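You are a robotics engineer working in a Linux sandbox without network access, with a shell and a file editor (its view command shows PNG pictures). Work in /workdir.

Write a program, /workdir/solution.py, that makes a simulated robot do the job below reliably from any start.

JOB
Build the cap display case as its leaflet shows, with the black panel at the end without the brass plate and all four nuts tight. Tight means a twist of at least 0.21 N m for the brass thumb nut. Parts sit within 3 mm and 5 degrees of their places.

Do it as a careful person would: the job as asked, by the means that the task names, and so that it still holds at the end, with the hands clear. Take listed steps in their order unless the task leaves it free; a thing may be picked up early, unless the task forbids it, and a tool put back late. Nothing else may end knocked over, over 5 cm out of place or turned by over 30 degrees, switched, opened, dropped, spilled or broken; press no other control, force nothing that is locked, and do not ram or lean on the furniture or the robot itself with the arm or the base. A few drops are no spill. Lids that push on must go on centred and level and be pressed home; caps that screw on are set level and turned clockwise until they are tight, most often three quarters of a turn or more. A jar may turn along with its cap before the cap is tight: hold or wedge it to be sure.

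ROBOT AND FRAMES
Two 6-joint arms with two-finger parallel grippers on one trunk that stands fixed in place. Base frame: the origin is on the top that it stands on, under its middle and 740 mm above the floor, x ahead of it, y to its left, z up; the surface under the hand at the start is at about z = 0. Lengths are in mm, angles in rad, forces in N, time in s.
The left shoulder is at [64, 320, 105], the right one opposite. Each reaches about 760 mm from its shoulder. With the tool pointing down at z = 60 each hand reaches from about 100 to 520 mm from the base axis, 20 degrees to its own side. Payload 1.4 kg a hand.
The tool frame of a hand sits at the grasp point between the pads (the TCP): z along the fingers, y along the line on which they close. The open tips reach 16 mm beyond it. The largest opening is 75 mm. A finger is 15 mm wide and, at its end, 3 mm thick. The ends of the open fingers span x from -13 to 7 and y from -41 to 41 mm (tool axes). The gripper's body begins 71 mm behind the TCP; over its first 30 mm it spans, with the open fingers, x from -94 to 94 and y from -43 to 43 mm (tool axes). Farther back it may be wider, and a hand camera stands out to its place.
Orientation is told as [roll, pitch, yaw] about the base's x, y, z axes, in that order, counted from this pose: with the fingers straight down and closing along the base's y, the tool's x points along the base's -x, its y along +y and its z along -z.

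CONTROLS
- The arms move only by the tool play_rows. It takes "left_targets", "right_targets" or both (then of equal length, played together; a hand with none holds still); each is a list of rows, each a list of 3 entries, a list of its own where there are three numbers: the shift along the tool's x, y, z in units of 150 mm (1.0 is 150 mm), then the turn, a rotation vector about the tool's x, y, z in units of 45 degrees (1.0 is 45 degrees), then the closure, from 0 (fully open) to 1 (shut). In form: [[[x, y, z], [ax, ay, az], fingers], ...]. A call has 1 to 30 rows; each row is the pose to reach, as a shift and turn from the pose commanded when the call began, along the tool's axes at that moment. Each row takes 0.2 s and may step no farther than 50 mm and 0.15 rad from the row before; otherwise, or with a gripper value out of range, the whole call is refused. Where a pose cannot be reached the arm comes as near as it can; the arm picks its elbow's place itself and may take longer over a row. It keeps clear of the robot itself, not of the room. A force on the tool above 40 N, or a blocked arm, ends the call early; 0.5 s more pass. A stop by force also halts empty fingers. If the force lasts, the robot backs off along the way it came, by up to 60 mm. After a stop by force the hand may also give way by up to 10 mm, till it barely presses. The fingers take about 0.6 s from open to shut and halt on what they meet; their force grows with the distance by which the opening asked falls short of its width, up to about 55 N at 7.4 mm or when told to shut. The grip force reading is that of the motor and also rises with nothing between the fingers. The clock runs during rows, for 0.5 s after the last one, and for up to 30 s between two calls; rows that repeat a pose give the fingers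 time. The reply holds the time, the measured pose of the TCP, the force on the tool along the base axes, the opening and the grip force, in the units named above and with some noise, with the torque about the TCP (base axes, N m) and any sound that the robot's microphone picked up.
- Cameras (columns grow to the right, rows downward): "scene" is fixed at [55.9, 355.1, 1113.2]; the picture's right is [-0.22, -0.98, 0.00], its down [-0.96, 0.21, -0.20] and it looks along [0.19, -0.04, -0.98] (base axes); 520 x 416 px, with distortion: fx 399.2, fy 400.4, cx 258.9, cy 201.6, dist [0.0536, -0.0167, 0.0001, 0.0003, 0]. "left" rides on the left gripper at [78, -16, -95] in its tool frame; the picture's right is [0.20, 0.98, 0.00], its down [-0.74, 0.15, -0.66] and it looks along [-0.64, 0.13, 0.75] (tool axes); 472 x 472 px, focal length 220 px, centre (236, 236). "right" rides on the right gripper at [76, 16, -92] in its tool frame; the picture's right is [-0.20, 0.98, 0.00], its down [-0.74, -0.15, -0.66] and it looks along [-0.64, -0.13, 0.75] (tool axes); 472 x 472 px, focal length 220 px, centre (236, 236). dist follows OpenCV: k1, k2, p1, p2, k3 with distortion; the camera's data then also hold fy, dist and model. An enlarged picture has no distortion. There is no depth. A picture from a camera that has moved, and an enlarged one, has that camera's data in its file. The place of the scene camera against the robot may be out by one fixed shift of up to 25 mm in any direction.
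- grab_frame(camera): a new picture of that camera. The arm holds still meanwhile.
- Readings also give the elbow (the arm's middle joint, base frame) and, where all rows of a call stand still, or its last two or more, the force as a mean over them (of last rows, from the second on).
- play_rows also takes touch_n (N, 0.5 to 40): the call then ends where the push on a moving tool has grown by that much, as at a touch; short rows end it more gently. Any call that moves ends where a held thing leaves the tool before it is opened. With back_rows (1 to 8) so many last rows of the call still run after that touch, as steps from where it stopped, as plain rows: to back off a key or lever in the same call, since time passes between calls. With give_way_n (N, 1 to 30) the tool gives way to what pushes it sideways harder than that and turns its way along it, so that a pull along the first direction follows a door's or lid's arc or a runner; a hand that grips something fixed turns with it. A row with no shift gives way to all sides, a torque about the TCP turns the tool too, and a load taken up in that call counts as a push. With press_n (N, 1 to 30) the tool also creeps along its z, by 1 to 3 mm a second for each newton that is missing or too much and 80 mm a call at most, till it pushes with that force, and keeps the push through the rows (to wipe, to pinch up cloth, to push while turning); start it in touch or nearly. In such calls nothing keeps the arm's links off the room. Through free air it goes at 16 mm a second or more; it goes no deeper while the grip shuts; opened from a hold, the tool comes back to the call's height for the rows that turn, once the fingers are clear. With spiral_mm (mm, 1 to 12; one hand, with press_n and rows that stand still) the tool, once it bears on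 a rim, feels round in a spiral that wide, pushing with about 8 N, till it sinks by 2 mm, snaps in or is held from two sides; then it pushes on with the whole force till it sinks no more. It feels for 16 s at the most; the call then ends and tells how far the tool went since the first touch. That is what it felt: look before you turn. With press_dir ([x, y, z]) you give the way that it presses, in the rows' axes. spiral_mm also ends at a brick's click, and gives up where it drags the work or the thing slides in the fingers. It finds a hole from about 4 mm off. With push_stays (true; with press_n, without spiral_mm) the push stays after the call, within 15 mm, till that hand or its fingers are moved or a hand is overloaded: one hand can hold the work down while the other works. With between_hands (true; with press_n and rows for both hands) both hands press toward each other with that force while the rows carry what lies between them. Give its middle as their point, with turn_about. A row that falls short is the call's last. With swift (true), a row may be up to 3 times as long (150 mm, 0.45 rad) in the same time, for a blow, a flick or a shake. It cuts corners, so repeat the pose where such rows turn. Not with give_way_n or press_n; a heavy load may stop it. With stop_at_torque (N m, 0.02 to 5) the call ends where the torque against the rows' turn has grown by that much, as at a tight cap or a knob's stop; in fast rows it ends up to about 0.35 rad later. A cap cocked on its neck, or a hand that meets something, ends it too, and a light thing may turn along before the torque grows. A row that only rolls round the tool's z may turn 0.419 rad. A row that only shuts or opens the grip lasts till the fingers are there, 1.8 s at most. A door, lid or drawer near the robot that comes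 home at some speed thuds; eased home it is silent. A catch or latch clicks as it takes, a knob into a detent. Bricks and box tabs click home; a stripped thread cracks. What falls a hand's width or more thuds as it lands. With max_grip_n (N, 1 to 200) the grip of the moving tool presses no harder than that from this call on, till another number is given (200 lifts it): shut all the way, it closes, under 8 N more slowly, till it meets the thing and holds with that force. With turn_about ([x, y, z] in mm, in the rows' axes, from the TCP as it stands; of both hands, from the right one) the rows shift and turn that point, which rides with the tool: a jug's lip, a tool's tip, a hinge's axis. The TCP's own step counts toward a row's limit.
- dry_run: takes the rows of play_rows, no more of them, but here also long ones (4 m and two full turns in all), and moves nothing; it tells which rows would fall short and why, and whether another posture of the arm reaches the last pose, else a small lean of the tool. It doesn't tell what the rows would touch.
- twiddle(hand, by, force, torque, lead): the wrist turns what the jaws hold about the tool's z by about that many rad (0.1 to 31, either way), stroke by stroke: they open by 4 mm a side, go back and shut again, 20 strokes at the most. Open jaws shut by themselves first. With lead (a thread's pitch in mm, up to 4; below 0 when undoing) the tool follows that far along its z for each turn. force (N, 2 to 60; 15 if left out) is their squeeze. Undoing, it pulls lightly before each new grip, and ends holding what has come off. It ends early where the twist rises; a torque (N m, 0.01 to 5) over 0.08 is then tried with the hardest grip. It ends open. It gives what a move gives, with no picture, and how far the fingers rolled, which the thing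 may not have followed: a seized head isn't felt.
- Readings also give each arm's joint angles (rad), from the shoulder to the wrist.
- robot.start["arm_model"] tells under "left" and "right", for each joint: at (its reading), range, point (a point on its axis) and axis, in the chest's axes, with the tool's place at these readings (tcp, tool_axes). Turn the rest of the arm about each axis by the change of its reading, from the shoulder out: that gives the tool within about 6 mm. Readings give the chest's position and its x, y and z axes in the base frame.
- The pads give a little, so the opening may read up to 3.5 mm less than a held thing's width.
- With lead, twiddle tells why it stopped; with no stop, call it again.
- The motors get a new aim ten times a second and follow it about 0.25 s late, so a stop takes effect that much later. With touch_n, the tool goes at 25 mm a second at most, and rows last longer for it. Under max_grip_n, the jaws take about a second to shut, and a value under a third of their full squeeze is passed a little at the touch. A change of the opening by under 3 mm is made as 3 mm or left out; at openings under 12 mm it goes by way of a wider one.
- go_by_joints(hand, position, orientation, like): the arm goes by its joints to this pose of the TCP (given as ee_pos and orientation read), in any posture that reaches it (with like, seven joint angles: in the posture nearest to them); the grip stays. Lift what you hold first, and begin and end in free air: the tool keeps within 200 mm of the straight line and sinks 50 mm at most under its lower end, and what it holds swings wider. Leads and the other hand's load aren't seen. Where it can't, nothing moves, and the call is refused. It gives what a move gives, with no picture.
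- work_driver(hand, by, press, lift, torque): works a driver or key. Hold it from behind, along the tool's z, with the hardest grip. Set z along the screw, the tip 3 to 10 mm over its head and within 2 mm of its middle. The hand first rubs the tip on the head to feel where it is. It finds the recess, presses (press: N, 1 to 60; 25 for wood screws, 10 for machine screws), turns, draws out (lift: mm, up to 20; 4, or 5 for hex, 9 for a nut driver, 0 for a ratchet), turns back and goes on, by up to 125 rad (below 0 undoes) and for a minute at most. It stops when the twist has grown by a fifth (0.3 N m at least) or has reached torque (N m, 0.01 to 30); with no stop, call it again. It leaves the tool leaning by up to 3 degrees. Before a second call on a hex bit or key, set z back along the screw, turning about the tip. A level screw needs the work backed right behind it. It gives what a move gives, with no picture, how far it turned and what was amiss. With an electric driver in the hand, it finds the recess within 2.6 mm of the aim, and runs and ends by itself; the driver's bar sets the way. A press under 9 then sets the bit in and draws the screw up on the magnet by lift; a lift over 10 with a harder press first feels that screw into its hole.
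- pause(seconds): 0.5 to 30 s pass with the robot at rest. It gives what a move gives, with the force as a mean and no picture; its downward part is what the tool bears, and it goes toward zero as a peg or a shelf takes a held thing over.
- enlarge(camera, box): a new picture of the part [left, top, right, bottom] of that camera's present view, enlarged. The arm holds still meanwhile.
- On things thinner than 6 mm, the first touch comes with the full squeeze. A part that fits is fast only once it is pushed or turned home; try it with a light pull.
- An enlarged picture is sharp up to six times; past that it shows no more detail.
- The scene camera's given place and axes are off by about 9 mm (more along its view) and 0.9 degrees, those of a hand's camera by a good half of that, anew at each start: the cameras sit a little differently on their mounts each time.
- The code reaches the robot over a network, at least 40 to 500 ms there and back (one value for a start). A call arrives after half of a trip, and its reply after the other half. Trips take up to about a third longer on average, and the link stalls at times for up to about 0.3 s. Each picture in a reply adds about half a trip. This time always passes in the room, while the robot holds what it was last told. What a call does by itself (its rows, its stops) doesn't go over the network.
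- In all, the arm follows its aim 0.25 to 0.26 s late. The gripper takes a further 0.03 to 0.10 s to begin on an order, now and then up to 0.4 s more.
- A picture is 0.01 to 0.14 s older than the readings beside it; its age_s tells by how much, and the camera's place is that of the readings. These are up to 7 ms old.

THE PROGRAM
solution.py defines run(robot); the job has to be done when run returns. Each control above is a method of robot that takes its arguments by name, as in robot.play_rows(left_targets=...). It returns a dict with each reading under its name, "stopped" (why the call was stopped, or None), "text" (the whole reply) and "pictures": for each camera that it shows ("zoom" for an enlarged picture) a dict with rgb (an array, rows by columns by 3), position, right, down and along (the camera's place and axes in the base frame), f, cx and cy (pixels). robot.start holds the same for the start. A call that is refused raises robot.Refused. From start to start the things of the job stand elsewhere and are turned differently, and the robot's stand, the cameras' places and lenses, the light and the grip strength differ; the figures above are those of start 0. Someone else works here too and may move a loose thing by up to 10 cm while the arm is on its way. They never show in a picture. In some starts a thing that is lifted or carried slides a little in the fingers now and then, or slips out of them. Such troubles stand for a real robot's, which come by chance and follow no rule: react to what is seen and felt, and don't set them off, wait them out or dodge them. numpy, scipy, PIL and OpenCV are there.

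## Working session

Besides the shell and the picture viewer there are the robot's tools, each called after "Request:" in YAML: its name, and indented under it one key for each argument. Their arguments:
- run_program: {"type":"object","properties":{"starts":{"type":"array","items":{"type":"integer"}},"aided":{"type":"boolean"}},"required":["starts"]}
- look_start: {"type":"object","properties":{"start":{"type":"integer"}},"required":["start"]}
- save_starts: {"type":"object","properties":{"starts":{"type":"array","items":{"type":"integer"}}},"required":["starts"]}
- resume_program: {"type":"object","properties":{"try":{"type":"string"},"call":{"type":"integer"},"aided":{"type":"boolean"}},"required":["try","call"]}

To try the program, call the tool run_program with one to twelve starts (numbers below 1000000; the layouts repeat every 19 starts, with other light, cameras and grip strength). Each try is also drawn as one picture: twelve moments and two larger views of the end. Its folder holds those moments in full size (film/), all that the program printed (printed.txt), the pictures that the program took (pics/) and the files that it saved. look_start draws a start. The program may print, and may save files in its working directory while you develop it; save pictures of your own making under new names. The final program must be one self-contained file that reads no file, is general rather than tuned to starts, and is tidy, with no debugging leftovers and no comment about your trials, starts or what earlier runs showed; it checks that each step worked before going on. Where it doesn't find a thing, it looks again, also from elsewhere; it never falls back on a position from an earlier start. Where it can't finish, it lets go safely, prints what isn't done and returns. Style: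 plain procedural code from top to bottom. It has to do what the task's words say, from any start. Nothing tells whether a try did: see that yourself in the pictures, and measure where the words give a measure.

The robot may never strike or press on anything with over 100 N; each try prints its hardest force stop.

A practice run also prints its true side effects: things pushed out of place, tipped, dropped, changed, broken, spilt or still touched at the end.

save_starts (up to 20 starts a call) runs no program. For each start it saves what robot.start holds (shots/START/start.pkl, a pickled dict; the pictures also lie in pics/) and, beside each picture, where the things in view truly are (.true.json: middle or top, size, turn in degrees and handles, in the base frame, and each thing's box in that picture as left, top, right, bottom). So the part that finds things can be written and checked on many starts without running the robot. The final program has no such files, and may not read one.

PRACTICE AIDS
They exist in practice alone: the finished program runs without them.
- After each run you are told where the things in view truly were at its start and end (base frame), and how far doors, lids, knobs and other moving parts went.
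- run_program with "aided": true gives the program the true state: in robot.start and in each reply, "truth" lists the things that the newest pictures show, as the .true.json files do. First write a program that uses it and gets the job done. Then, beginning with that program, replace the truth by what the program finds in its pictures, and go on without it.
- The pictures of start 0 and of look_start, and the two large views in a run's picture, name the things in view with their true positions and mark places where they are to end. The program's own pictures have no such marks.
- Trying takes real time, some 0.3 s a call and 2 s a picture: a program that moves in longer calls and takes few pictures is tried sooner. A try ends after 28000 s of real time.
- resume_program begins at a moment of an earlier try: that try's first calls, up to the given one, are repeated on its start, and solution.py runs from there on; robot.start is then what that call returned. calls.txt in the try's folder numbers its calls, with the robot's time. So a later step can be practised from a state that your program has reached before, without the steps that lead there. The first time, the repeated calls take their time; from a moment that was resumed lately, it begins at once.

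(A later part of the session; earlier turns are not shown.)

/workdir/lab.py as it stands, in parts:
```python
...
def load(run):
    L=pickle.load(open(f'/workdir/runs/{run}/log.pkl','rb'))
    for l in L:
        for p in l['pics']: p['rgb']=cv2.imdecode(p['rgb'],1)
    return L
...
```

```bash
cd /workdir; awk '/STEP 16/{f=1} f' runs/035_start43/out.txt | head -120 | cut -c1-220
```

```text
[1588] STEP 16 nut 1
[1588] stroke [ 40.   -15.74  17.6  -82.4 ]
[1594] hover nut [377.4  65.8 146.9] d [ 0. -0.  0.] [-3.8  2.7 -0.3] yaw -34.4 lean [-0.  0.] agree 0.52 
[1597] gripped 26.7 [ 0.07  0.14 -0.05  0.15  0.64  0.08]
[1598] lifted [ 0.35  0.36 -0.32] [-1.3  0.6 -2. ] 26.7
[1604] case_left plinth [310.2  90.8  -0.3] d [-0.   0.1  0.1] [ 1.6 -1.1 -0.3] yaw 15.8 lean [0.1 0. ] agree 0.50 
[1604] held nut [477.2  34.7 194.3] d [0.1 0.3 0. ] [ 1.9 -0.9 -2.6] yaw 0.1 lean [0.1 0.1] agree 0.67 
[1609] case_left plinth [309.8  91.2   0.7] d [-0.   0.   0.1] [ 1.4 -0.6  0.7] yaw 15.7 lean [0. 0.] agree 0.53 
[1609] held nut [476.4  35.6 162.5] d [-0.2  0.  -0.1] [ 1.3 -0.8 -2. ] yaw 0.1 lean [0.2 0.3] agree 0.67 
[1624] lower 13.6 [[-0.4, 0.6, 13.6]] [ 0.8 -0.3 -0.7] 26.7
[1625] lower 4.5 [[0.8, -0.2, 4.5]] [ 2.4 -0.9  0.4] 26.7
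[1628] captive 9.24016548873344
[1628] AGAIN the nut does not sit on its rod
[1632] case_left plinth [310.4  91.4  -0.2] d [-0.   0.1  0.2] [ 2.  -0.6 -0.2] yaw 15.8 lean [0.  0.1] agree 0.53 
[1632] held nut [476.6  36.9 198.6] d [-0.  -0.2  0.1] [ 0.1 -0.1  0.1] yaw -0.1 lean [-0.7  0.3] agree 0.65 
[1637] case_left plinth [310.3  91.1   0.2] d [-0.1  0.1  0.2] [ 1.8 -0.9  0.2] yaw 15.8 lean [0.1 0.1] agree 0.53 
[1637] held nut [475.5  37.9 166. ] d [-0.1 -0.   0. ] [-0.3  0.6 -0.9] yaw -0.1 lean [ 0.2 -0. ] agree 0.66 
[1651] lower 13.4 [[0.2, -0.7, 13.4]] [ 1.2 -0.4  0.9] 26.7
[1652] lower 0.1 [[0.8, -1.0, 0.1]] [ 1.7 -1.1  0.4] 26.7
[1655] captive 3.0022745200931045
[1657] pulled 11.7 from -3.6 [-1.4 -0.5 -1.7]
[1657] AGAIN the thread does not take the nut
[1663] case_left plinth [309.7  91.5   0.3] d [-0.   0.   0.1] [ 1.4 -0.3  0.3] yaw 15.7 lean [0. 0.] agree 0.48 
[1663] held nut [475.4  35.1 190.8] d [-1.7 -7.6 -0.1] [-0.2  0.3  1.3] yaw -0.3 lean [-7.   1.1] agree 0.71 
[1669] case_left plinth [311.5  91.3  -0.4] d [-0.1  0.1  0.1] [ 3.  -1.  -0.4] yaw 15.8 lean [0.1 0.1] agree 0.46 
[1669] held nut [471.9  36.7 164.6] d [0.6 0.  0.1] [-2.4  0.4  0.3] yaw 0.1 lean [ 0.6 -1. ] agree 0.71 
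[1679] lower 14.7 [[-0.0, 0.3, 14.7]] [-0.4  0.2  0.1] 26.7
[1680] lower 9.6 [[1.3, -0.9, 9.6]] [ 1.5 -1.6  3. ] 26.7
[1681] STIR 1 [9.64]
[1682] lower 9.1 [[0.3, -0.5, 9.1]] [ 2.2 -2.5  5.5] 26.7
[1683] PECK (-0.3, 0)
[1689] lower 13.9 [[-0.0, 0.0, 13.9]] [-0.3  0.9 -0.9] 26.7
[1690] lower 0.6 [[-0.1, -0.1, 0.6]] [ 1.2 -0.7  0.4] 26.7
[1693] captive 2.07935002970689
[1695] pulled 16.7 from -1.8 [-2.6  0.5 -1. ]
[1695] AGAIN the thread does not take the nut
[1701] case_left plinth [309.8  91.2  -0.3] d [0.  0.  0.1] [ 1.3 -0.6 -0.3] yaw 15.7 lean [ 0. -0.] agree 0.45 
[1701] held nut [475.1  35.4 192.6] d [0.4 0.9 0. ] [ 0.   0.5 -0.4] yaw -0.2 lean [ 1.2 -0.2] agree 0.77 
[1706] case_left plinth [311.5  91.2  -0.3] d [-0.   0.1  0.1] [ 3.  -1.1 -0.3] yaw 15.8 lean [0.1 0.1] agree 0.51 
[1706] held nut [472.3  35.9 163.5] d [ 0.4  0.  -0.1] [-1.9  0.  -0.7] yaw -0.0 lean [ 0.4 -0.6] agree 0.73 
[1709] lower 14.1 [[0.4, -0.2, 14.1]] [-2.8  1.6 -3.8] 26.7
[1710] lower 10.1 [[2.2, -1.2, 10.1]] [ 2.2 -0.7  3. ] 26.7
[1711] STIR 1 [10.15]
[1712] lower 9.4 [[-0.1, 0.2, 9.4]] [1.1 0.  3. ] 26.7
[1713] PECK (-0.3, 0)
[1725] lower 14.5 [[-0.6, -0.3, 14.5]] [-1.5  1.7 -1.7] 26.7
[1726] lower 3.6 [[-1.0, -0.0, 3.6]] [ 1.4 -1.3  0.5] 26.7
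[1729] captive 5.9768624636800824
[1731] pulled 19.4 from -0.7 [-2.4  0.6 -1.5]
[1731] AGAIN the thread does not take the nut
[1731] TROUBLE the thread does not take the nut
[1739] PUT BACK 0
[1739] lower 44.9 [[-0.7, -0.1, 44.9]] [-1.8  1.3 -1.4] 26.7
[1740] lower 18.5 [[0.2, -0.4, 18.5]] [ 1.2 -1.4 -0.2] 26.7
[1741] lower 0.3 [[0.8, -1.0, 0.3]] [ 2.  -1.4  0.4] 26.7
[1758] locate plinth [309.3  92.2   0.5] d [ 0.3  0.2 -0.3] [1.2 0.5 0.5] yaw 15.3 lean [ 0.3 -0.3] agree 0.67 
[1770] locate nut [262.5  29.4 147.8] d [-0.   0.  -0.2] [-1.4 -0.9  0.8] yaw 12.2 lean [-0.  -0.1] agree 0.76 
[1779] locate nut [241.1 119.4 147.9] d [-0.  -0.  -1.3] [-1.4 -1.2  0.7] yaw 17.4 lean [-0.  -0.1] agree 0.90 
[1789] locate nut [378.8  66.5 145.3] d [-0.   0.   0.9] [ 0.2  0.6 -1.6] yaw -33.8 lean [0. 0.] agree 0.31 
[1789] locate nut [380.5  60.8 144.3] d [-0.   0.  -0.1] [ 0.4  4.  -2.6] yaw -34.9 lean [0. 0.] agree 0.71 
[1800] locate nut [353.3 153.3 146.7] d [0.  0.  5.4] [-1.3 -1.  -0.5] yaw 5.7 lean [ 0. -0.] agree 0.52 
[1800] locate nut [353.6 153.5 146.4] d [ 0.   0.  -5.2] [-0.5  1.6 -0.8] yaw -4.9 lean [ 0. -0.] agree 0.54 
[1810] locate nut [355.  154.3 144.8] d [ 0.  -0.   4.4] [ 1.4  0.9 -1.5] yaw -0.5 lean [-0. -0.] agree 0.56 
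[1810] locate nut [358.6 156.6 141.5] d [-0.   0.  -2.6] [ 4.5  6.7 -5.7] yaw -2.3 lean [0. 0.] agree 0.63 
[1812] stroke [ 40.   -15.72  17.62 -82.38]
[1818] hover nut [378.3  64.9 147. ] d [-0.  0. -0.] [-4.1  2.2 -0.2] yaw -34.4 lean [0. 0.] agree 0.49 
[1821] gripped 26.7 [ 0.31  0.08 -0.04  0.43  1.21  0.34]
[1822] lifted [1.02 0.77 0.2 ] [-0.6  0.8 -1.2] 26.7
[1828] case_left plinth [310.5  92.5  -0.5] d [-0.   0.   0.1] [ 1.2 -0.  -0.5] yaw 15.4 lean [0. 0.] agree 0.51 
[1828] held nut [477.7  33.  195.7] d [-1.3 -6.4 -0. ] [ 2.4 -1.3 -0.2] yaw -0.1 lean [-6.4  1.5] agree 0.72 
[1834] case_left plinth [311.3  92.3   0. ] d [-0.1  0.1  0.2] [ 1.9 -0.4  0. ] yaw 15.4 lean [0.1 0.1] agree 0.47 
[1834] held nut [474.3  35.5 165.6] d [0.6 0.2 0.1] [-1.2  0.4 -0.8] yaw 0.3 lean [ 0.5 -0.6] agree 0.73 
[1837] lower 13.8 [[0.0, -0.1, 13.8]] [ 1.7 -1.3  0.4] 26.7
[1838] lower 9.8 [[1.2, -0.7, 9.8]] [ 2.1 -2.5  3.1] 26.7
[1839] STIR 1 [9.7]
[1840] lower 0.2 [[-2.9, 0.4, 0.2]] [-0.8  0.2  0.1] 26.7
[1843] captive 3.60864108957125
[1845] pulled 20.5 from -0.9 [-2.   0.7 -1.3]
[1845] AGAIN the thread does not take the nut
[1851] case_left plinth [312.   91.8  -1.4] d [-0.   0.   0.1] [ 2.5 -1.1 -1.4] yaw 15.4 lean [0. 0.] agree 0.47 
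[1851] held nut [476.   36.5 194.3] d [-0.8 -2.5  0. ] [0.5 0.5 0.2] yaw -0.5 lean [-2.6  0.7] agree 0.77 
[1857] case_left plinth [311.   92.6  -0.7] d [-0.   0.1  0. ] [ 1.8 -0.1 -0.7] yaw 15.3 lean [0. 0.] agree 0.47 
[1857] held nut [474.3  35.2 168.2] d [0.5 0.6 0. ] [-0.4  0.2 -0.7] yaw -0.2 lean [ 0.3 -0.2] agree 0.75 
[1865] lower 15.1 [[0.3, -0.1, 15.1]] [ 0.4 -1.1  0.6] 26.7
[1866] lower 10.4 [[0.4, 0.2, 10.4]] [ 1.  -0.5  3.1] 26.7
[1867] STIR 1 [10.5]
[1868] lower 9.8 [[-0.4, 0.3, 9.8]] [ 1.4 -1.4  4.1] 26.7
[1869] PECK (-0.3, 0)
[1881] lower 14.4 [[0.3, -0.2, 14.4]] [-0.2  0.5 -1.1] 26.7
[1882] lower 3.5 [[-0.2, 0.4, 3.5]] [ 0.8 -2.1  0.5] 26.7
[1885] captive 4.7358532517374545
[1887] pulled 20.6 from -0.7 [-2.5  0.6 -1.6]
[1887] AGAIN the thread does not take the nut
[1893] case_left plinth [310.6  92.   -0.7] d [-0.   0.   0.1] [ 1.2 -0.5 -0.7] yaw 15.4 lean [0. 0.] agree 0.46 
[1893] held nut [476.1  36.8 198.3] d [0.5 0.9 0. ] [-0.   0.7 -0.4] yaw -0.2 lean [ 0.4 -0.3] agree 0.78 
[1898] case_left plinth [310.7  92.2  -0.1] d [-0.   0.1  0.1] [ 1.3 -0.4 -0.1] yaw 15.4 lean [0.1 0. ] agree 0.47 
[1898] held nut [474.6  35.8 166. ] d [ 0.4  0.1 -0. ] [-0.7  0.1 -1.1] yaw 0.1 lean [-0.1 -0.3] agree 0.77 
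[1903] lower 12.6 [[0.2, -0.1, 12.6]] [ 2.1 -1.3  0.4] 26.7
[1904] lower 9.9 [[1.7, -1.1, 9.9]] [ 1.7 -1.5  1.6] 26.7
[1905] STIR 1 [9.87]
[1906] lower 9.4 [[0.6, 0.4, 9.4]] [ 1.7 -1.5  4. ] 26.7
[1907] PECK (-0.3, 0)
[1912] lower 13.1 [[-0.4, 0.1, 13.1]] [-2.   1.5 -2.6] 26.7
[1913] lower 9.7 [[1.0, -0.9, 9.7]] [ 1.6 -0.9  3.7] 26.7
[1914] STIR 1 [9.73]
[1915] lower -0.8 [[-2.0, -0.1, -0.8]] [ 2.1 -0.6  3.4] 26.7
[1918] captive 2.0352392864143933
[1920] pulled 16.1 from -1.3 [-2.2  0.8 -2.5]
[1920] AGAIN the thread does not take the nut
[1926] case_left plinth [311.9  91.8  -1.3] d [-0.   0.   0.1] [ 2.4 -1.  -1.3] yaw 15.4 lean [0. 0.] agree 0.48 
[1926] held nut [475.3  35.9 188.9] d [ 0.4  0.1 -0.1] [-1.2 -0.   0.5] yaw -0.2 lean [ 0.8 -0.9] agree 0.81 
[1931] case_left plinth [311.9  91.8  -0.7] d [-0.   0.1  0.1] [ 2.3 -1.  -0.7] yaw 15.4 lean [0.1 0.1] agree 0.47 
[1931] held nut [474.4  35.7 164.1] d [ 0.2  0.1 -0. ] [-0.8  0.2 -0.9] yaw 0.0 lean [ 0.2 -0.3] agree 0.77 
[1936] lower 13.1 [[-0.1, -0.2, 13.1]] [-0.3 -0.2 -0.8] 26.5
[1937] lower 10.7 [[0.6, -1.3, 10.7]] [ 1.7 -2.4  1.7] 26.5
[1938] STIR 1 [10.72]
[1939] lower 10.2 [[-0.9, 1.0, 10.2]] [ 1.6 -0.6  4.2] 26.5
[1940] PECK (-0.3, 0)
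[1944] lower 12.9 [[0.2, 0.1, 12.9]] [-2.   1.7 -1.3] 26.5
[1945] lower 10.5 [[1.5, -0.9, 10.5]] [ 2.3 -0.4  3.2] 26.5
```

```bash
cd /workdir; grep -h "pulled\|captive" runs/035_start{40,54,58,61,63,66,69,71}/out.txt | cut -c1-100 | paste - - ; grep -h "pulled\|captive" runs/035_start43/out.txt | cut -c1-100; cat runs/035_start43/printed.txt | tail -50; ls runs/035_start43 | head -20; grep "cal " runs/035_*/out.txt
```

```text
[1427] captive 1.3990164269621634	[1429] pulled 1.6 from 5.4 [-3.7  0.7 -5.1]
[1601] captive 1.6685272603029342	[1603] pulled 1.2 from 6.0 [-2.5 -0.8 -8.8]
[1742] captive 2.4540527100516623	[1744] pulled 0.8 from 5.4 [-1.5  1.8 -7.6]
[1908] captive 1.5808482678444429	[1910] pulled 0.6 from 5.1 [-2.1 -0.7 -9.3]
[1431] captive 1.666796373081541	[1433] pulled 1.1 from 5.9 [-3.9 -1.1 -7.6]
[1634] captive 3.611454797702765	[1636] pulled 1.0 from 5.5 [-3.1 -1.1 -8.7]
[1775] captive 1.1706053673497643	[1777] pulled 1.1 from 5.0 [-2.   1.  -9.3]
[1938] captive 1.6724496365485537	[1940] pulled 1.0 from 5.5 [-1.4 -1.2 -8.3]
[1418] captive 1.5889226522713125	[1420] pulled 1.1 from 5.3 [-4.  -0.4 -6.8]
[1606] captive 1.0113394815902397	[1608] pulled 0.7 from 5.4 [-3.3 -0.4 -7.8]
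[1744] captive 1.4561825446739542	[1746] pulled 1.1 from 4.5 [-1.9  1.4 -8.9]
[1921] captive 1.5456529145850328	[1923] pulled 0.6 from 3.7 [-2.2 -0.9 -9.1]
[1444] captive 1.4132015039023114	[1446] pulled 1.3 from 6.7 [-0.7 -1.1 -3.9]
[1683] captive 0.9384362019052742	[1685] pulled 0.4 from 4.5 [-3.7 -1.3 -7.2]
[1823] captive 1.6724033614093248	[1825] pulled 1.1 from 7.2 [-2.6  0.5 -8.2]
[1994] captive 2.2181192682296436	[1996] pulled 0.9 from 4.7 [-2.7 -0.2 -9. ]
[1432] captive 1.3281833495325996	[1434] pulled 1.4 from 5.8 [-3.6  1.1 -7.1]
[1632] captive 1.0421999439117917	[1634] pulled 1.4 from 5.8 [-2.9 -1.1 -7. ]
[1773] captive 2.503691051983829	[1775] pulled 0.8 from 6.0 [-1.8  2.3 -9.3]
[1978] captive 1.1409909306233732	[1980] pulled 0.5 from 5.3 [ -2.6  -0.2 -10.4]
[1496] captive 1.9489451294869153	[1498] pulled 1.8 from 5.8 [-2.6  0.8 -6.1]
[1633] captive 3.3066300791664185	[1635] pulled 1.5 from 5.2 [-2.1 -0.9 -7.4]
[1770] captive 2.5909083594891396	[1772] pulled 1.1 from 5.2 [-3.3  1.7 -8. ]
[1968] captive 1.084684562864142	[1970] pulled 0.7 from 4.8 [-1.9 -1.  -9.1]
[1370] captive 1.6470860320494114	[1372] pulled 1.2 from 4.6 [-2.4  0.7 -5.9]
[1580] captive 1.1090364066624747	[1582] pulled 0.8 from 5.2 [-2.7 -0.7 -7.5]
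[1717] captive 2.5646257990946717	[1719] pulled 1.1 from 5.3 [-1.9  2.6 -9.3]
[1891] captive 2.4197023306719463	[1893] pulled 1.2 from 4.5 [-2.4  0.6 -9.6]
[1537] captive 1.7814773631512106	[1539] pulled 1.5 from 4.5 [-2.4 -0.9 -6.9]
[1737] captive 1.6684116027303113	[1739] pulled 1.4 from 3.9 [-3.  -0.8 -8.1]
[1876] captive 2.754780633344743	[1878] pulled 1.3 from 4.8 [-2.4  2.2 -6.7]
[2017] captive 1.3672424872810007	[2019] pulled 0.9 from 4.1 [-1.4 -0.6 -9.3]
[1628] captive 9.24016548873344
[1655] captive 3.0022745200931045
[1657] pulled 11.7 from -3.6 [-1.4 -0.5 -1.7]
[1693] captive 2.07935002970689
[1695] pulled 16.7 from -1.8 [-2.6  0.5 -1. ]
[1729] captive 5.9768624636800824
[1731] pulled 19.4 from -0.7 [-2.4  0.6 -1.5]
[1843] captive 3.60864108957125
[1845] pulled 20.5 from -0.9 [-2.   0.7 -1.3]
[1885] captive 4.7358532517374545
[1887] pulled 20.6 from -0.7 [-2.5  0.6 -1.6]
[1918] captive 2.0352392864143933
[1920] pulled 16.1 from -1.3 [-2.2  0.8 -2.5]
[1967] captive 10.355835268993157
[2178] captive 2.31128855634942
[2180] pulled 11.8 from -0.4 [-2.3  0.9 -1.1]
[2356] captive 3.2968162185472463
[2358] pulled 19.5 from -0.7 [-2.2  0.8 -3.2]
[2457] captive 3.172477273311935
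[2459] pulled 17.9 from -0.8 [-2.3  1.1 -1.5]
[2562] captive 10.447879282835036
[2592] captive 2.51371024436563
[2594] pulled 15.9 from -0.7 [-3.   0.1 -1.9]
[2678] captive 1.9984893464615223
[2680] pulled 14.3 from -1.2 [-2.4  0.3 -2.7]
[2769] captive 2.694997326436952
[2771] pulled 20.2 from -0.2 [-2.3  1.  -2.3]
[2882] captive 2.006897640136454
[2884] pulled 16.7 from -1.2 [-1.5  0.7 -1. ]
[2970] captive 2.8940778501351914
[2972] pulled 23.7 from -0.0 [-2.3  1.2 -1.5]
[3014] captive 2.3761065501753507
[3016] pulled 18.5 from -0.6 [-2.6  0.3 -2. ]
[3058] captive 4.973104618171333
[3060] pulled 20.0 from -0.5 [-2.7  1.3 -1.9]
Not done: nut 1, nut 2, nut 3, nut 4; the thread does not take the nut.
calls 3073 real 3634
calls.txt
film
film.png
k0007_over_plinth.pkl
k0094_plate.pkl
k0096_over_plinth.pkl
k0096_scene_plinth.pkl
k0097_over_plinth.pkl
k0201_survey_post.pkl
k0211_locate_post.pkl
k0220_locate_post.pkl
k0229_locate_post.pkl
k0239_locate_post.pkl
k0259_survey_cap.pkl
k0269_locate_cap.pkl
k0279_locate_cap.pkl
k0299_survey_long.pkl
k0312_locate_long.pkl
k0324_locate_long.pkl
k0344_survey_short.pkl
runs/035_start40/out.txt:[87] cal left [0.91 0.56] [304. 236.] -2.0 [332.13 220.13  -2.35] [ 0.   -0.01  0.   -0.    0.   -1.21]
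runs/035_start40/out.txt:[177] cal right [0.87 0.48] [336. 220.] -2.0 [328.16 215.61  -2.28] [-0.   -0.02  0.    0.    0.   -3.96]
runs/035_start43/out.txt:[88] cal left [0.88 0.4 ] [284. 276.] -8.0 [308.89 207.87  -3.28] [ 0.   -0.02  0.   -0.    0.   -1.28]
runs/035_start43/out.txt:[178] cal right [0.87 0.59] [284. 272.] -6.0 [311.12 214.76  -2.99] [-0.   -0.02  0.   -0.    0.   -3.26]
runs/035_start54/out.txt:[87] cal left [0.86 0.6 ] [296. 208.] 0.0 [318.4  196.52  -1.51] [ 0.   -0.02  0.   -0.    0.   -3.5 ]
runs/035_start54/out.txt:[177] cal right [0.87 0.67] [320. 196.] -2.0 [307.45 198.27  -1.63] [-0.   -0.01 -0.    0.   -0.   -5.5 ]
runs/035_start55/out.txt:[86] cal left [0.91 0.51] [300. 332.] 0.0 [314.1  304.95  -2.2 ] [ 0.   -0.01  0.   -0.    0.   -2.69]
runs/035_start55/out.txt:[188] cal right [0.86 0.72] [316. 304.] -2.0 [314.99 303.05  -2.25] [ 0.   -0.02  0.    0.    0.   -2.87]
runs/035_start58/out.txt:[88] cal left [0.87 0.61] [340. 228.] 0.0 [334.97 209.13   0.33] [ 0.   -0.01  0.    0.    0.    0.04]
runs/035_start58/out.txt:[178] cal right [0.8  0.76] [340. 208.] 0.0 [330.73 211.99   0.78] [ 0.   -0.02 -0.    0.   -0.   -1.41]
runs/035_start61/out.txt:[87] cal left [0.89 0.63] [312. 256.] -4.0 [329.15 266.45  -2.57] [-0.   -0.01 -0.   -0.   -0.    5.23]
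runs/035_start61/out.txt:[178] cal right [0.85 0.8 ] [332. 268.] -2.0 [325.64 260.22  -3.16] [ 0.   -0.02  0.    0.    0.   -0.81]
runs/035_start63/out.txt:[87] cal left [0.87 0.62] [340. 200.] 0.0 [345.19 203.07  -0.88] [ 0.   -0.02  0.   -0.   -0.   -1.32]
runs/035_start63/out.txt:[177] cal right [0.84 0.51] [348. 204.] 0.0 [344.61 202.83  -1.22] [-0.   -0.02  0.    0.    0.   -4.56]
runs/035_start66/out.txt:[88] cal left [0.84 0.57] [348. 212.] 0.0 [316.22 212.31   0.36] [ 0.   -0.02 -0.    0.   -0.   -2.82]
runs/035_start66/out.txt:[178] cal right [0.86 0.64] [320. 212.] 2.0 [315.76 215.91   0.76] [-0.   -0.02  0.    0.   -0.   -3.7 ]
runs/035_start69/out.txt:[87] cal left [0.88 0.65] [380. 216.] -2.0 [345.99 214.13  -0.97] [ 0.   -0.02 -0.    0.    0.   -0.66]
runs/035_start69/out.txt:[177] cal right [0.89 0.43] [348. 212.] -2.0 [347.65 207.    -1.83] [ 0.   -0.02  0.    0.    0.   -1.71]
runs/035_start71/out.txt:[88] cal left [0.86 0.64] [312. 212.] 0.0 [313.42 222.18  -1.17] [-0.   -0.    0.   -0.   -0.   -0.39]
runs/035_start71/out.txt:[178] cal right [0.83 0.74] [316. 220.] -2.0 [333.23 227.59  -0.72] [ 0.   -0.02 -0.   -0.   -0.   -0.31]
```

```bash
cd /workdir; ls runs/035_start43 | grep -i "nut" | head -60 | tr '\n' ' '; cat tmp/v3.py; cat lab.py; sed -n '/STEP 2/,/STEP 4/p' runs/035_start43/out.txt | cut -c1-200
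```

```text
k0444_survey_nut.pkl k0453_locate_nut.pkl k0463_locate_nut.pkl k0472_locate_nut.pkl k0481_locate_nut.pkl k0486_hover_nut.pkl k0504_hover_nut.pkl k0527_hover_nut.pkl k0560_locate_nut.pkl k0570_locate_nut.pkl k0579_locate_nut.pkl k0589_locate_nut.pkl k0610_survey_nut.pkl k0620_locate_nut.pkl k0626_hover_nut.pkl k0659_locate_nut.pkl k0669_locate_nut.pkl k0678_locate_nut.pkl k0687_locate_nut.pkl k0707_survey_nut.pkl k0727_survey_nut.pkl k0737_locate_nut.pkl k0742_hover_nut.pkl k0768_hover_nut.pkl k1594_hover_nut.pkl k1604_held_nut.pkl k1609_held_nut.pkl k1632_held_nut.pkl k1637_held_nut.pkl k1663_held_nut.pkl k1669_held_nut.pkl k1701_held_nut.pkl k1706_held_nut.pkl k1770_locate_nut.pkl k1779_locate_nut.pkl k1789_locate_nut.pkl k1800_locate_nut.pkl k1810_locate_nut.pkl k1818_hover_nut.pkl k1828_held_nut.pkl k1834_held_nut.pkl k1851_held_nut.pkl k1857_held_nut.pkl k1893_held_nut.pkl k1898_held_nut.pkl k1926_held_nut.pkl k1931_held_nut.pkl k2048_locate_nut.pkl k2058_locate_nut.pkl k2068_locate_nut.pkl k2077_locate_nut.pkl k2084_hover_nut.pkl k2094_held_nut.pkl k2100_held_nut.pkl k2186_held_nut.pkl k2191_held_nut.pkl k2283_held_nut.pkl k2288_held_nut.pkl k2364_held_nut.pkl k2371_held_nut.pkl import sys; sys.path.insert(0,'/workdir')
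from lab import *
G=load_src(*ALL)
K=G['kinds']()
ims=[]
for f in sys.argv[1:]:
    d=unpack(glob.glob('/workdir/runs/'+f+'*')[0])
    for s in d['shots']:
        for k in range(len(s['pictures'])):
            ims.append(overlay(G,s,k,[(d.get('shape') or K.get(d['kind'],K['plinth'])['shape'],d['T'])]))
grid(ims[:12],3)
import sys,pickle,glob,time
sys.path.insert(0,'/workdir')
import numpy as np,cv2
from PIL import Image
np.set_printoptions(precision=2,suppress=True,linewidth=200)
def load_src(*names):
    g={}
    for n in names: exec(compile(open(f'/workdir/src/{n}.py').read(),f'/workdir/src/{n}.py','exec'),g)
    return g
def load(run):
    L=pickle.load(open(f'/workdir/runs/{run}/log.pkl','rb'))
    for l in L:
        for p in l['pics']: p['rgb']=cv2.imdecode(p['rgb'],1)
    return L
def bright(rgb,g=0.7): return np.ascontiguousarray((255*(rgb/255)**g).astype('uint8'))
def grid(ims,cols,out='/workdir/tmp/a.png',flip=True,scale=1):
    ims=[i if i.ndim==3 else np.dstack([i]*3) for i in ims]
    h=max(i.shape[0] for i in ims);w=max(i.shape[1] for i in ims)
    M=Image.new('RGB',(w*cols,h*((len(ims)+cols-1)//cols)))
    for k,i in enumerate(ims): M.paste(Image.fromarray(np.ascontiguousarray(i[::-1,::-1] if flip else i)),(k%cols*w,k//cols*h))
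    if scale!=1: M=M.resize((int(M.width*scale),int(M.height*scale)),Image.LANCZOS)
    M.save(out)
RUNS=['010_start0','010_start8']+['011_start%d'%i for i in(1,3,4,9,11,17)]
def arms_shots(G,L,faults=None):
    arms={}
    for l in L:
        h=l['hand']
        arm=arms.setdefault(h,dict(hand=h,lens=l['lens'],fault=np.zeros(18) if faults is None else faults[h],load=np.zeros((0,3))))
        arm['width']=l['width'];arm['q']=l['q'].copy();arm['q'][0]=l['motor']-.0023*l['way'][0]
        l['shot']=G['new_shot'](arm,l['pics'])
    return arms
def truths(L):
    t={}
    for l in L:
        for x in l['truth']:
            if all(np.hypot(*np.subtract(x['centre'],y['centre'])[:2])>3 for y in t.get(x['name'],[])): t.setdefault(x['name'],[]).append(x)
    return t
def overlay(G,shot,k,items,g=.7):
    p=shot['pictures'][k];im=bright(p['rgb'],g)
    for model,T in items:
        C=G['inv'](shot['eye'])@T;P,_=G['visible_edges'](model,G['inv'](C)[:3,3]);c=G['apply'](C,P)
        for u,v in np.round(G['project'](p,c[G['in_sight'](shot,c,p)])).astype(int): im[v,u]=(0,255,0)
    return im
def truth_map(G,t,case):
    p=t['case plinth'][0];M=case@G['inv'](G['flat'](p['centre'][0],p['centre'][1],np.radians(p['yaw']+90)))
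    return lambda x,z=0.:M@G['flat'](x['centre'][0],x['centre'][1],np.radians(x['yaw']),z)

def unpack(f):
    d=pickle.load(open(f,'rb'))
    for s in d['shots']:
        for p in s['pictures']: p['rgb']=cv2.imdecode(p['rgb'],1)
        h,w=s['pictures'][0]['rgb'].shape[:2]
        s['hidden']=np.unpackbits(s['hidden'])[:h*w].reshape(h,w)>0
    return d
ALL=('p1','dev','p2','p3','p4','p5','p6','p7','p8','p9')
[481] STEP 2 gathering the nuts
[481] grasp nut 0.30 tilt 0 [ 0.  0. 11.]
[486] hover nut [ 318.9 -302.8    0. ] d [-0. -0. -0.] [ 0.8 -0.3  0. ] yaw -0.0 lean [-0.  0.] agree 0.92 
[489] gripped 26.5 [ 0.13  0.07 -0.02 -0.15  0.23 -0.38]
[490] lifted [-0.81  0.34 -2.39] [-0.2  0.  -1.4] 26.5
[494] lower 7.8 [[-1.4, 0.7, 7.8]] [0.4 0.2 0.1] 26.5
[495] lower -0.0 [[0.3, 1.9, -0.0]] [0.1 0.8 2.1] 26.5
[495] DOWN
[498] grasp nut 0.30 tilt 0 [ 0.  0. 11.]
[504] hover nut [ 302.3 -247.6    0. ] d [-0. -0. -0.] [0.8 0.1 0. ] yaw -0.1 lean [-0.  0.] agree 0.94 
[507] gripped 25.3 [ 0.2  -0.    0.08  0.51 -0.77  0.61]
[508] lifted [-0.97 -0.53 -1.35] [-0.1 -0.1 -1. ] 25.3
[516] lower 5.4 [[0.7, -1.9, 5.4]] [-1.2 -1.3 -0.9] 25.2
[517] lower -0.5 [[1.4, -1.3, -0.5]] [-0.4  0.4  2. ] 25.2
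[517] DOWN
[520] grasp nut 0.29 tilt 10 [ 0.  0. 12.]
[527] hover nut [ 451.3 -299.4    0. ] d [-0. -0.  0.] [ 0.4 -0.   0. ] yaw -0.0 lean [-0.  0.] agree 0.93 
[532] gripped 26.4 [ 0.09  0.26  0.06  0.62 -0.42  1.82]
[533] lifted [-1.36  0.21 -3.54] [-1.   0.1 -1.3] 26.4
[534] STOPPED play_rows stopped in row 9 (right hand): the held thing left the tool; the commanded pose is now the measured one
[535] AGAIN the arm was stopped in row 9 (right hand): the held thing left the tool; the commanded pose is now the measured one
[535] TROUBLE the arm was stopped in row 9 (right hand): the held thing left the tool; the commanded pose is now the measured one
[551] locate lid [352.7 -46.2  -0.4] d [ 0.2 -0.1  0.2] [ 0.2  1.3 -0.2] yaw 0.1 lean [-0.1  0.1] agree 0.92 
[560] locate nut [292.5 -93.6   2.3] d [ 0. -0. -0.] [-0.3  0.7 -0.5] yaw 0.0 lean [-0.1  0.1] agree 0.79 
[570] locate nut [294.5  -0.9   3.8] d [-0. -0. -0.] [ 1.8 -2.6  1.2] yaw 0.1 lean [-0.1  0.1] agree 0.92 
[579] locate nut [ 452.8 -299.5    0.1] d [-0. -0.  0.] [ 1.6 -0.1  0. ] yaw -0.0 lean [-0.  0.] agree 0.02 
[589] locate nut [ 504.2 -220.8   -2.1] d [ 0.  -0.  -0.2] [ 3.   0.9 -2.1] yaw 3.0 lean [-0. -0.] agree 0.75 
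[589] SURVEY nut 10 [ 321.26  581.26 -429.39 -169.39   -0.  ] (0, 147.2, 24.0)
[620] locate nut [ 441.5 -344.2   -1.7] d [-0.  -0.   1.8] [ 2.3 -0.8 -1.7] yaw 1.7 lean [-0.  0.] agree 0.83 
[620] grasp nut 0.29 tilt 15 [ 0.   0.  12.5]
[626] hover nut [ 502.7 -220.3    0. ] d [ 0. -0.  0.] [-1.4  0.6  0. ] yaw 3.0 lean [-0. -0.] agree 0.92 
[629] gripped 25.2 [ 0.02  0.01 -0.07 -0.17  0.7  -0.04]
[630] lifted [-1.18  0.75 -5.61] [ 0.1  0.  -1.4] 25.2
[633] STOPPED play_rows stopped in row 7 (right hand): the held thing left the tool; the commanded pose is now the measured one
[633] NOTE heard thud
[634] AGAIN the arm was stopped in row 7 (right hand): the held thing left the tool; the commanded pose is now the measured one
[634] TROUBLE the arm was stopped in row 7 (right hand): the held thing left the tool; the commanded pose is now the measured one
[650] locate lid [352.5 -47.   -0.3] d [ 0.   0.1 -0. ] [-0.2 -0.8  0.2] yaw 0.0 lean [0.1 0.1] agree 0.78 
[659] locate nut [292.4 -94.5   5. ] d [ 0.   0.  -2.8] [ 0.  -0.1  2. ] yaw -2.8 lean [ 0.1 -0. ] agree 0.77 
[669] locate nut [295.2  -1.6   4.8] d [ 0.  -0.   3.4] [0.8 0.1 1.7] yaw 3.4 lean [ 0.1 -0. ] agree 0.95 
[678] locate nut [ 325.3 -164.     3.4] d [-0.  0.  0.] [4.2 0.7 3.4] yaw 62.1 lean [-0.  0.] agree 0.16 
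[687] locate nut [ 444.1 -344.6   -6.8] d [-0.  -0.   2.9] [ 2.6 -0.5 -6.8] yaw 4.7 lean [-0.  0.] agree 0.84 
[687] SURVEY nut 10 [ 193.93  453.93 -298.09  -38.09    1.08] (0, 147.2, 24.0)
[707] SURVEY nut 10 [  60  660 -440  140    0] (0, 147.2, 24.0)
[737] locate nut [ 482.2 -319.    -1.8] d [ 0.  -0.  -2.6] [ 4.2  1.  -1.8] yaw -2.6 lean [-0. -0.] agree 0.68 
[737] locate nut [ 482.2 -319.    -1.8] d [ 0.  -0.   2.6] [ 0.6 -0.6 -1.8] yaw 2.6 lean [-0. -0.] agree 0.68 
[737] grasp nut 0.29 tilt 10 [ 0.  0. 12.]
[742] hover nut [ 441.2 -346.4   -0.1] d [-0. -0. -0.] [-3.  -1.6 -0.1] yaw 4.7 lean [-0.  0.] agree 0.69 
[750] gripped 25.0 [-0.16  0.17 -0.1   0.48 -0.34  2.31]
[751] lifted [ 0.35 -0.36 -3.09] [-0.6  0.9 -1.2] 25.0
[758] lower 4.1 [[-1.1, -0.5, 4.1]] [-0.3 -0.1 -1.4] 24.8
[758] DOWN
[761] grasp nut 0.29 tilt 10 [ 0.  0. 12.]
[768] hover nut [ 481.3 -320.5   -0.1] d [-0.  0.  0.] [-0.8 -1.6 -0.1] yaw -2.6 lean [0. 0.] agree 0.73 
[771] gripped 25.3 [-0.03  0.22 -0.11  1.22 -1.22 -0.66]
[772] lifted [-1.06 -1.39 -5.21] [ 0.   0.3 -2.4] 25.2
[780] lower 7.9 [[-0.2, -0.0, 7.9]] [ 1.3  1.6 -0.5] 25.0
[781] lower 1.4 [[1.4, 0.5, 1.4]] [2.5 2.1 1.3] 25.0
[781] DOWN
[784] CHECKPOINT 3 real 707 s
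[784] STEP 3 sliding the lid aside
[791] hover lid [352.7 -47.   -0.4] d [ 0.  -0.   0.1] [ 0.1  0.1 -0.1] yaw 0.1 lean [0.1 0.1] agree 0.89 
[794] gripped 26.9 [-0.15  0.07 -0.01 -0.39  0.28  0.39]
[822] locate lid [ 354.5 -166.1   -0.1] d [-0.2  0.1 -2.4] [-2.  -2.8 -0.1] yaw 6.6 lean [0.  0.2] agree 0.76 
[822] CHECKPOINT 4 real 738 s
[822] STEP 4 setting the plinth ready
```

```bash
cd /workdir/tmp; python3 v3.py 035_start43/k0742_hover 035_start43/k0768_hover 035_start43/k0527_hover 035_start43/k1594_hover 035_start43/k1609_held
```

```text
(no output)
```

View /workdir/tmp/a.png

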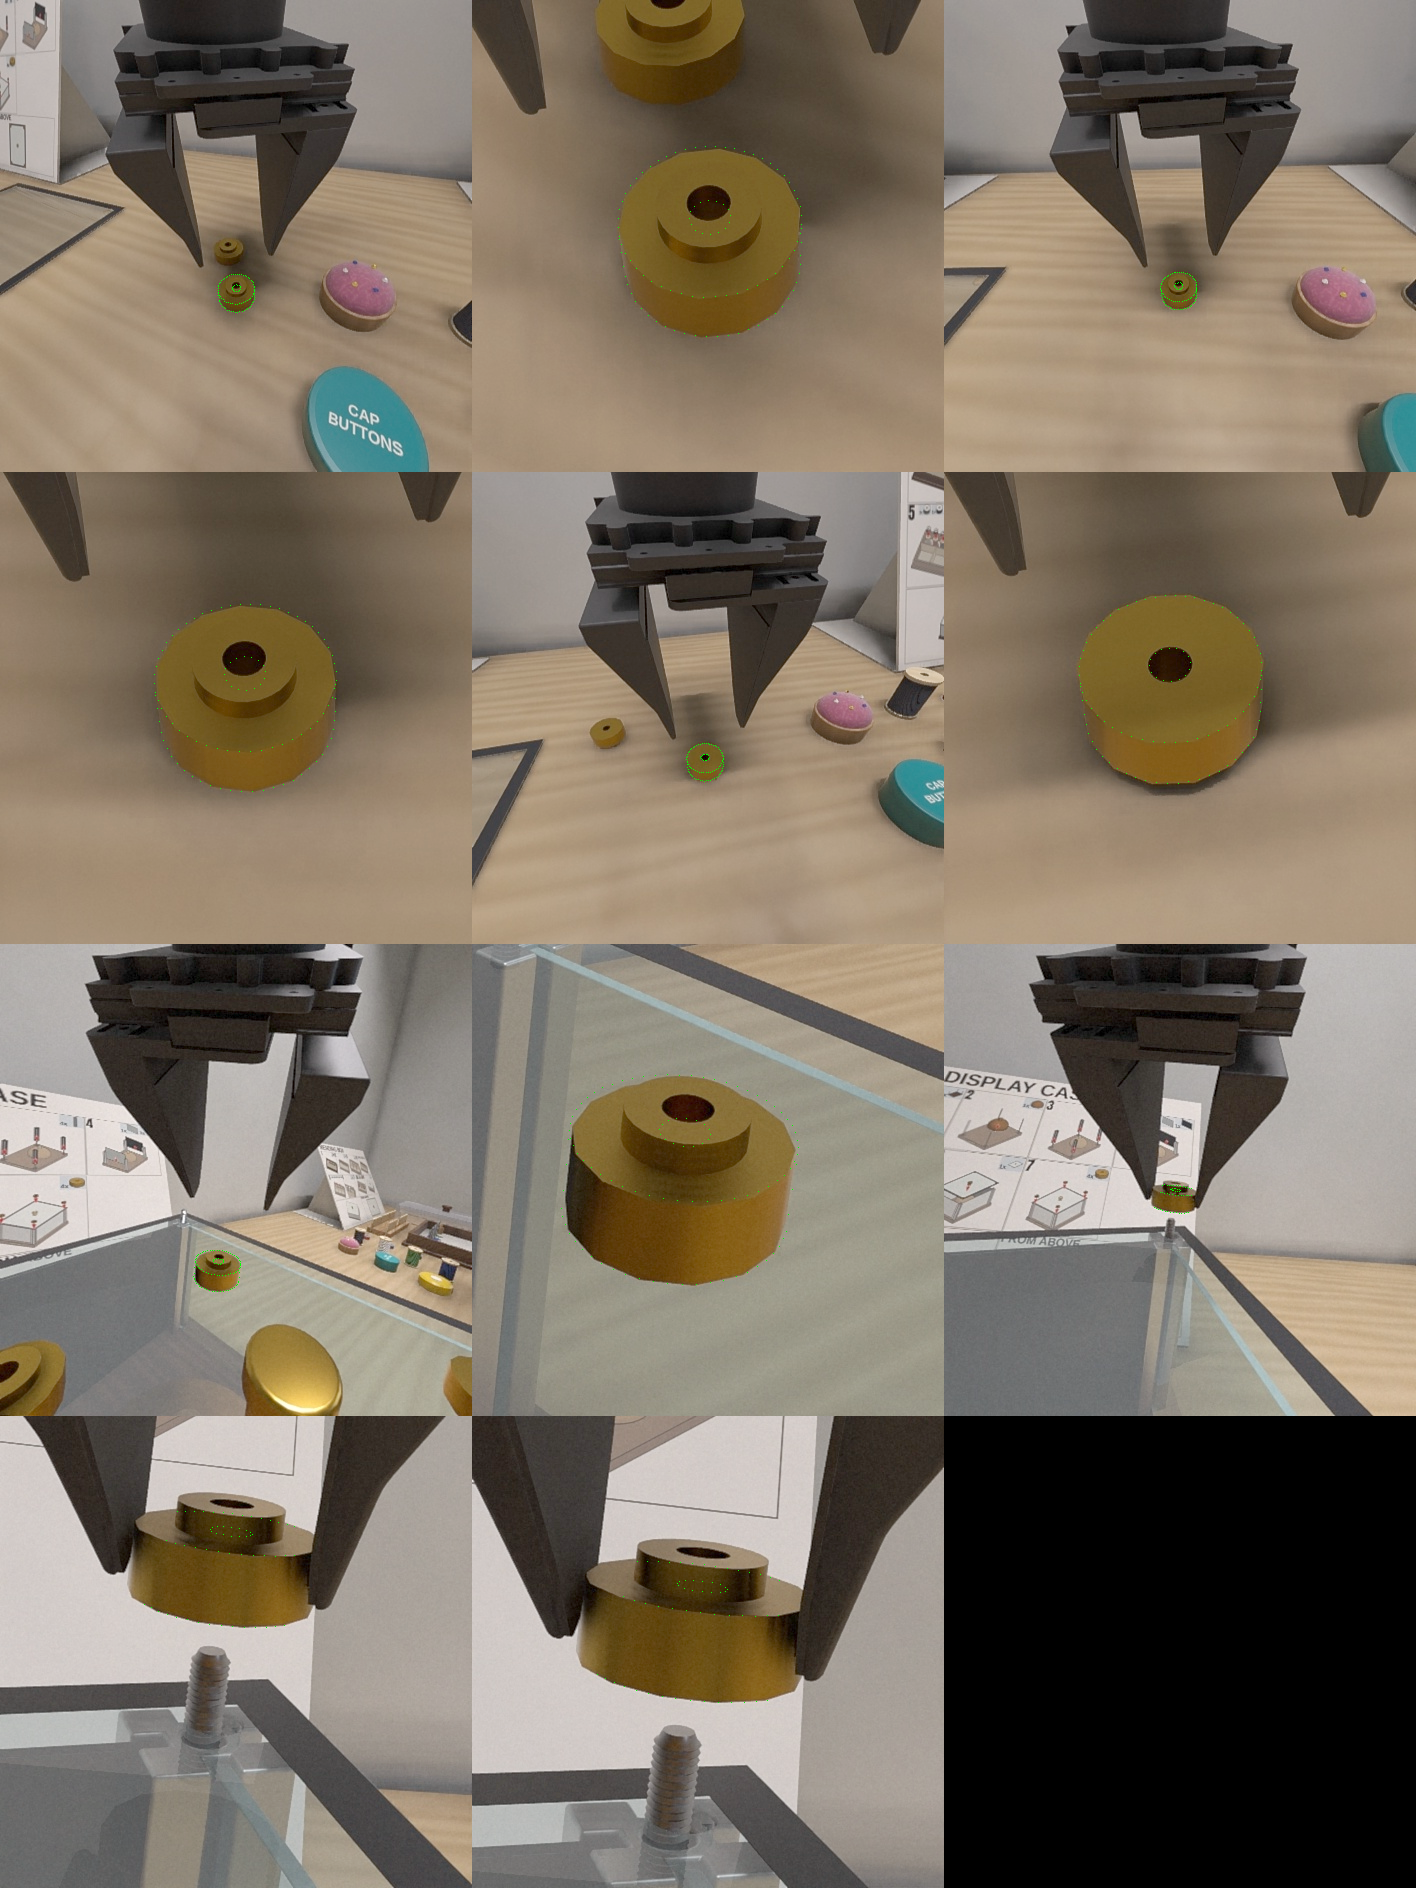

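```bash
cd /workdir; for d in runs/02[5-9]_* runs/03*; do awk -v d=$d '/STEP/{s=$3" "$4" "$5" "$6} /STOPPED.*left the tool/{print d, s" | "$1,$6,$7,$8}' $d/out.txt; done; ls runs | sed 's/_.*//' | uniq -c | tail -12; sed -n '/STEP 7/,$p' runs/035_start55/out.txt | head -30 | cut -c1-200; ls runs/035_start55 | grep -E "k(08|09|1)" | tr '\n' ' '
```

```text
runs/025_start0 16 exp   | [1428] row 15 (left
runs/025_start0 16 exp   | [1434] row 14 (left
runs/025_start0 16 exp   | [1445] row 14 (left
runs/025_start0 16 exp   | [1461] row 14 (left
runs/025_start0 16 exp   | [1467] row 9 (left
runs/025_start0 16 exp   | [1473] row 9 (left
runs/025_start0 16 exp   | [1585] row 2 (left
runs/027_start8 2 gathering the nuts | [429] row 5 (right
runs/027_start8 7 a post  | [790] row 19 (left
runs/028_start8 8 post 3  | [883] row 6 (left
runs/028_start8 18 nut 3  | [1684] row 7 (left
runs/029_start23 2 gathering the nuts | [409] row 14 (right
runs/029_start28 2 gathering the nuts | [488] row 6 (right
runs/029_start28 2 gathering the nuts | [599] row 7 (right
runs/029_start29 7 post 2  | [1144] row 30 (left
runs/029_start33 2 gathering the nuts | [615] row 8 (right
runs/029_start33 2 gathering the nuts | [740] row 7 (right
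runs/029_start33 2 gathering the nuts | [830] row 12 (right
runs/032_start45 19 nut 4  | [1921] row 8 (left
runs/032_start46 17 nut 2  | [1546] row 2 (left
runs/032_start48 2 gathering the nuts | [498] row 6 (right
runs/032_start48 5 the cap block | [779] row 6 (left
runs/035_start43 2 gathering the nuts | [534] row 9 (right
runs/035_start43 2 gathering the nuts | [633] row 7 (right
runs/035_start55 7 post 2  | [879] row 17 (left
runs/035_start66 2 gathering the nuts | [500] row 7 (right
runs/035_start66 2 gathering the nuts | [589] row 7 (right
      1 024
      1 025
      1 026
     12 027
      1 028
     11 029
      1 030
      1 031
     12 032
      1 033
      1 034
     10 035
[864] STEP 7 post 2
[864] grasp post 0.09 tilt 36 [  0.   0. -44.]
[871] hover post [ 95.1 523.8 140.8] d [-0.1 -0.1  1.2] [-0.5  0.8  0. ] yaw 7.2 lean [ 0.  -0.2] agree 0.85 
[876] gripped 21.7 [ 0.24  0.04 -0.11  0.63 -0.43 -0.36]
[877] lifted [ 0.11  0.67 -2.94] [-0.6 -0.5 -2.8] 21.7
[879] STOPPED play_rows stopped in row 17 (left hand): the held thing left the tool; the commanded pose is now the measured one
[879] NOTE heard thud
[880] AGAIN the arm was stopped in row 17 (left hand): the held thing left the tool; the commanded pose is now the measured one
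[880] TROUBLE the arm was stopped in row 17 (left hand): the held thing left the tool; the commanded pose is now the measured one
[897] locate plinth [310.3  92.2   0.1] d [-0.1 -0.   0.2] [-0.1  0.   0.1] yaw 13.5 lean [-0.1  0.1] agree 0.65 
[897] locate plinth [310.3  92.2   0.1] d [-0.1 -0.   0.2] [-4.6  7.2  0.1] yaw 13.5 lean [-0.1  0.1] agree 0.65 
[907] locate post [211.2 432.  141.2] d [-0.2 -0.1 -1.3] [ 1.9 -1.8  1.2] yaw -44.6 lean [0.1 0.2] agree 0.27 
[907] pattern -0.02
[907] locate post [205.5 441.9 139.8] d [ 0.2 -0.1  5.8] [-1.1  0.4 -0.2] yaw -37.6 lean [-0.2 -0.1] agree 0.24 
[907] pattern 0.27
[917] locate post [152.4 593.2 141.4] d [-0.1  0.  -0.4] [-0.5  0.3 -0.1] yaw 5.9 lean [ 0.1 -0.2] agree 0.86 
[917] pattern 1.22
[927] locate post [ 89.5 585.9 142. ] d [ 0.2 -0.3  0.2] [ 0.4 -1.2  2. ] yaw 5.9 lean [ 0.  -0.4] agree 0.88 
[927] pattern 0.98
[927] SURVEY post 10 [ 80.96 340.96 304.57 564.57  -0.76] (0, -12, 12)
[956] locate post [144.5 303.6 153.4] d [-0.   0.3  0.4] [ 0.9 -0.3  1.4] yaw -80.5 lean [ 0.1 -0.3] agree 0.14 
[956] pattern 0.32
[956] locate post [144.3 302.  151.8] d [0.1 0.  0.6] [ 0.  -0.4 -0.2] yaw -80.2 lean [-0.1 -0. ] agree 0.14 
[956] pattern 0.31
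[965] locate post [317.2 474.3 130.7] d [ 1.5 -1.3  5.8] [ 0.1 -1.3  2.7] yaw -75.1 lean [-1.7  0.9] agree 0.27 
[965] pattern 0.22
[965] locate post [302.9 474.4 130.7] d [-0.5 -0.3  4.6] [ 0.  -0.6  2.7] yaw -76.3 lean [0.4 0.4] agree 0.25 
[965] pattern 0.29
[974] locate post [291.1 473.2 128.9] d [ 0.2 -1.  -7.1] [0.3 1.4 0.9] yaw -87.9 lean [-0.3  1. ] agree 0.37 
[974] pattern 0.31
k0801_case_left_plinth.pkl k0801_confirm_cap.pkl k0807_hover_post.pkl k0821_case_left_plinth.pkl k0824_case_right_plinth.pkl k0824_held_post.pkl k0832_case_left_plinth.pkl k0835_case_right_plinth.pkl k0835_held_post.pkl k0852_case_left_plinth.pkl k0855_case_right_plinth.pkl k0855_held_post.pkl k0864_case_left_plinth.pkl k0864_confirm_post.pkl k0871_hover_post.pkl k0897_locate_plinth.pkl k0907_locate_post.pkl k0917_locate_post.pkl k0927_locate_post.pkl k0947_survey_post.pkl k0956_locate_post.pkl k0965_locate_post.pkl k0974_locate_post.pkl k0995_survey_post.pkl k1004_locate_post.pkl k1014_locate_post.pkl k1023_locate_post.pkl k1028_over_post.pkl k1039_locate_post.pkl k1049_locate_post.pkl k1059_locate_post.pkl k1064_over_post.pkl k1074_locate_post.pkl k1084_locate_post.pkl k1093_locate_post.pkl k1125_survey_post.pkl k1134_locate_post.pkl k1143_locate_post.pkl k1152_locate_post.pkl k1184_survey_post.pkl k1194_locate_post.pkl k1203_locate_post.pkl k1213_locate_post.pkl k1226_locate_plinth.pkl k1236_locate_post.pkl k1246_locate_post.pkl k1256_locate_post.pkl k1277_survey_post.pkl k1286_locate_post.pkl k1295_locate_post.pkl k1305_locate_post.pkl k1325_survey_post.pkl k1334_locate_post.pkl k1343_locate_post.pkl k1352_locate_post.pkl k1357_over_post.pkl k1368_locate_post.pkl k1378_locate_post.pkl k1388_locate_post.pkl k1393_over_post.pkl k1404_locate_post.pkl k1413_locate_post.pkl k1423_locate_post.pkl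 k1456_survey_post.pkl k1465_locate_post.pkl k1475_locate_post.pkl k1484_locate_post.pkl k1517_survey_post.pkl k1526_locate_post.pkl k1535_locate_post.pkl k1544_locate_post.pkl awk: fatal: cannot open file `runs/031_start1/out.txt' for reading: No such file or directory
awk: fatal: cannot open file `runs/033_start52/out.txt' for reading: No such file or directory
```

```bash
cd /workdir; sed -n 870,885p runs/035_start55/calls.txt | cut -c1-300; ls shots | head -30 | tr '\n' ' '; python3 - <<'E'
import json,glob
f=sorted(glob.glob('/workdir/shots/0/pics/*scene*.true.json'))
print(f)
for t in json.load(open(f[0])):
    print({k:v for k,v in t.items() if k!='box'})
E
```

```text
870 1443.7 s grab_frame
871 1443.8 s enlarge
872 1446.0 s play_rows
873 1447.8 s play_rows
874 1448.8 s play_rows
875 1449.8 s play_rows
876 1451.0 s play_rows
877 1453.4 s play_rows
878 1457.0 s play_rows
879 1460.9 s play_rows
880 1461.9 s go_by_joints
881 1462.9 s play_rows
882 1464.1 s play_rows
883 1465.9 s play_rows
884 1468.1 s play_rows
885 1472.9 s play_rows
0 1 10 11 12 14 16 17 18 2 3 4 5 6 7 8 9 ['/workdir/shots/0/pics/000_scene.true.json']Traceback (most recent call last):
  File "<stdin>", line 5, in <module>
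AttributeError: 'str' object has no attribute 'items'
```

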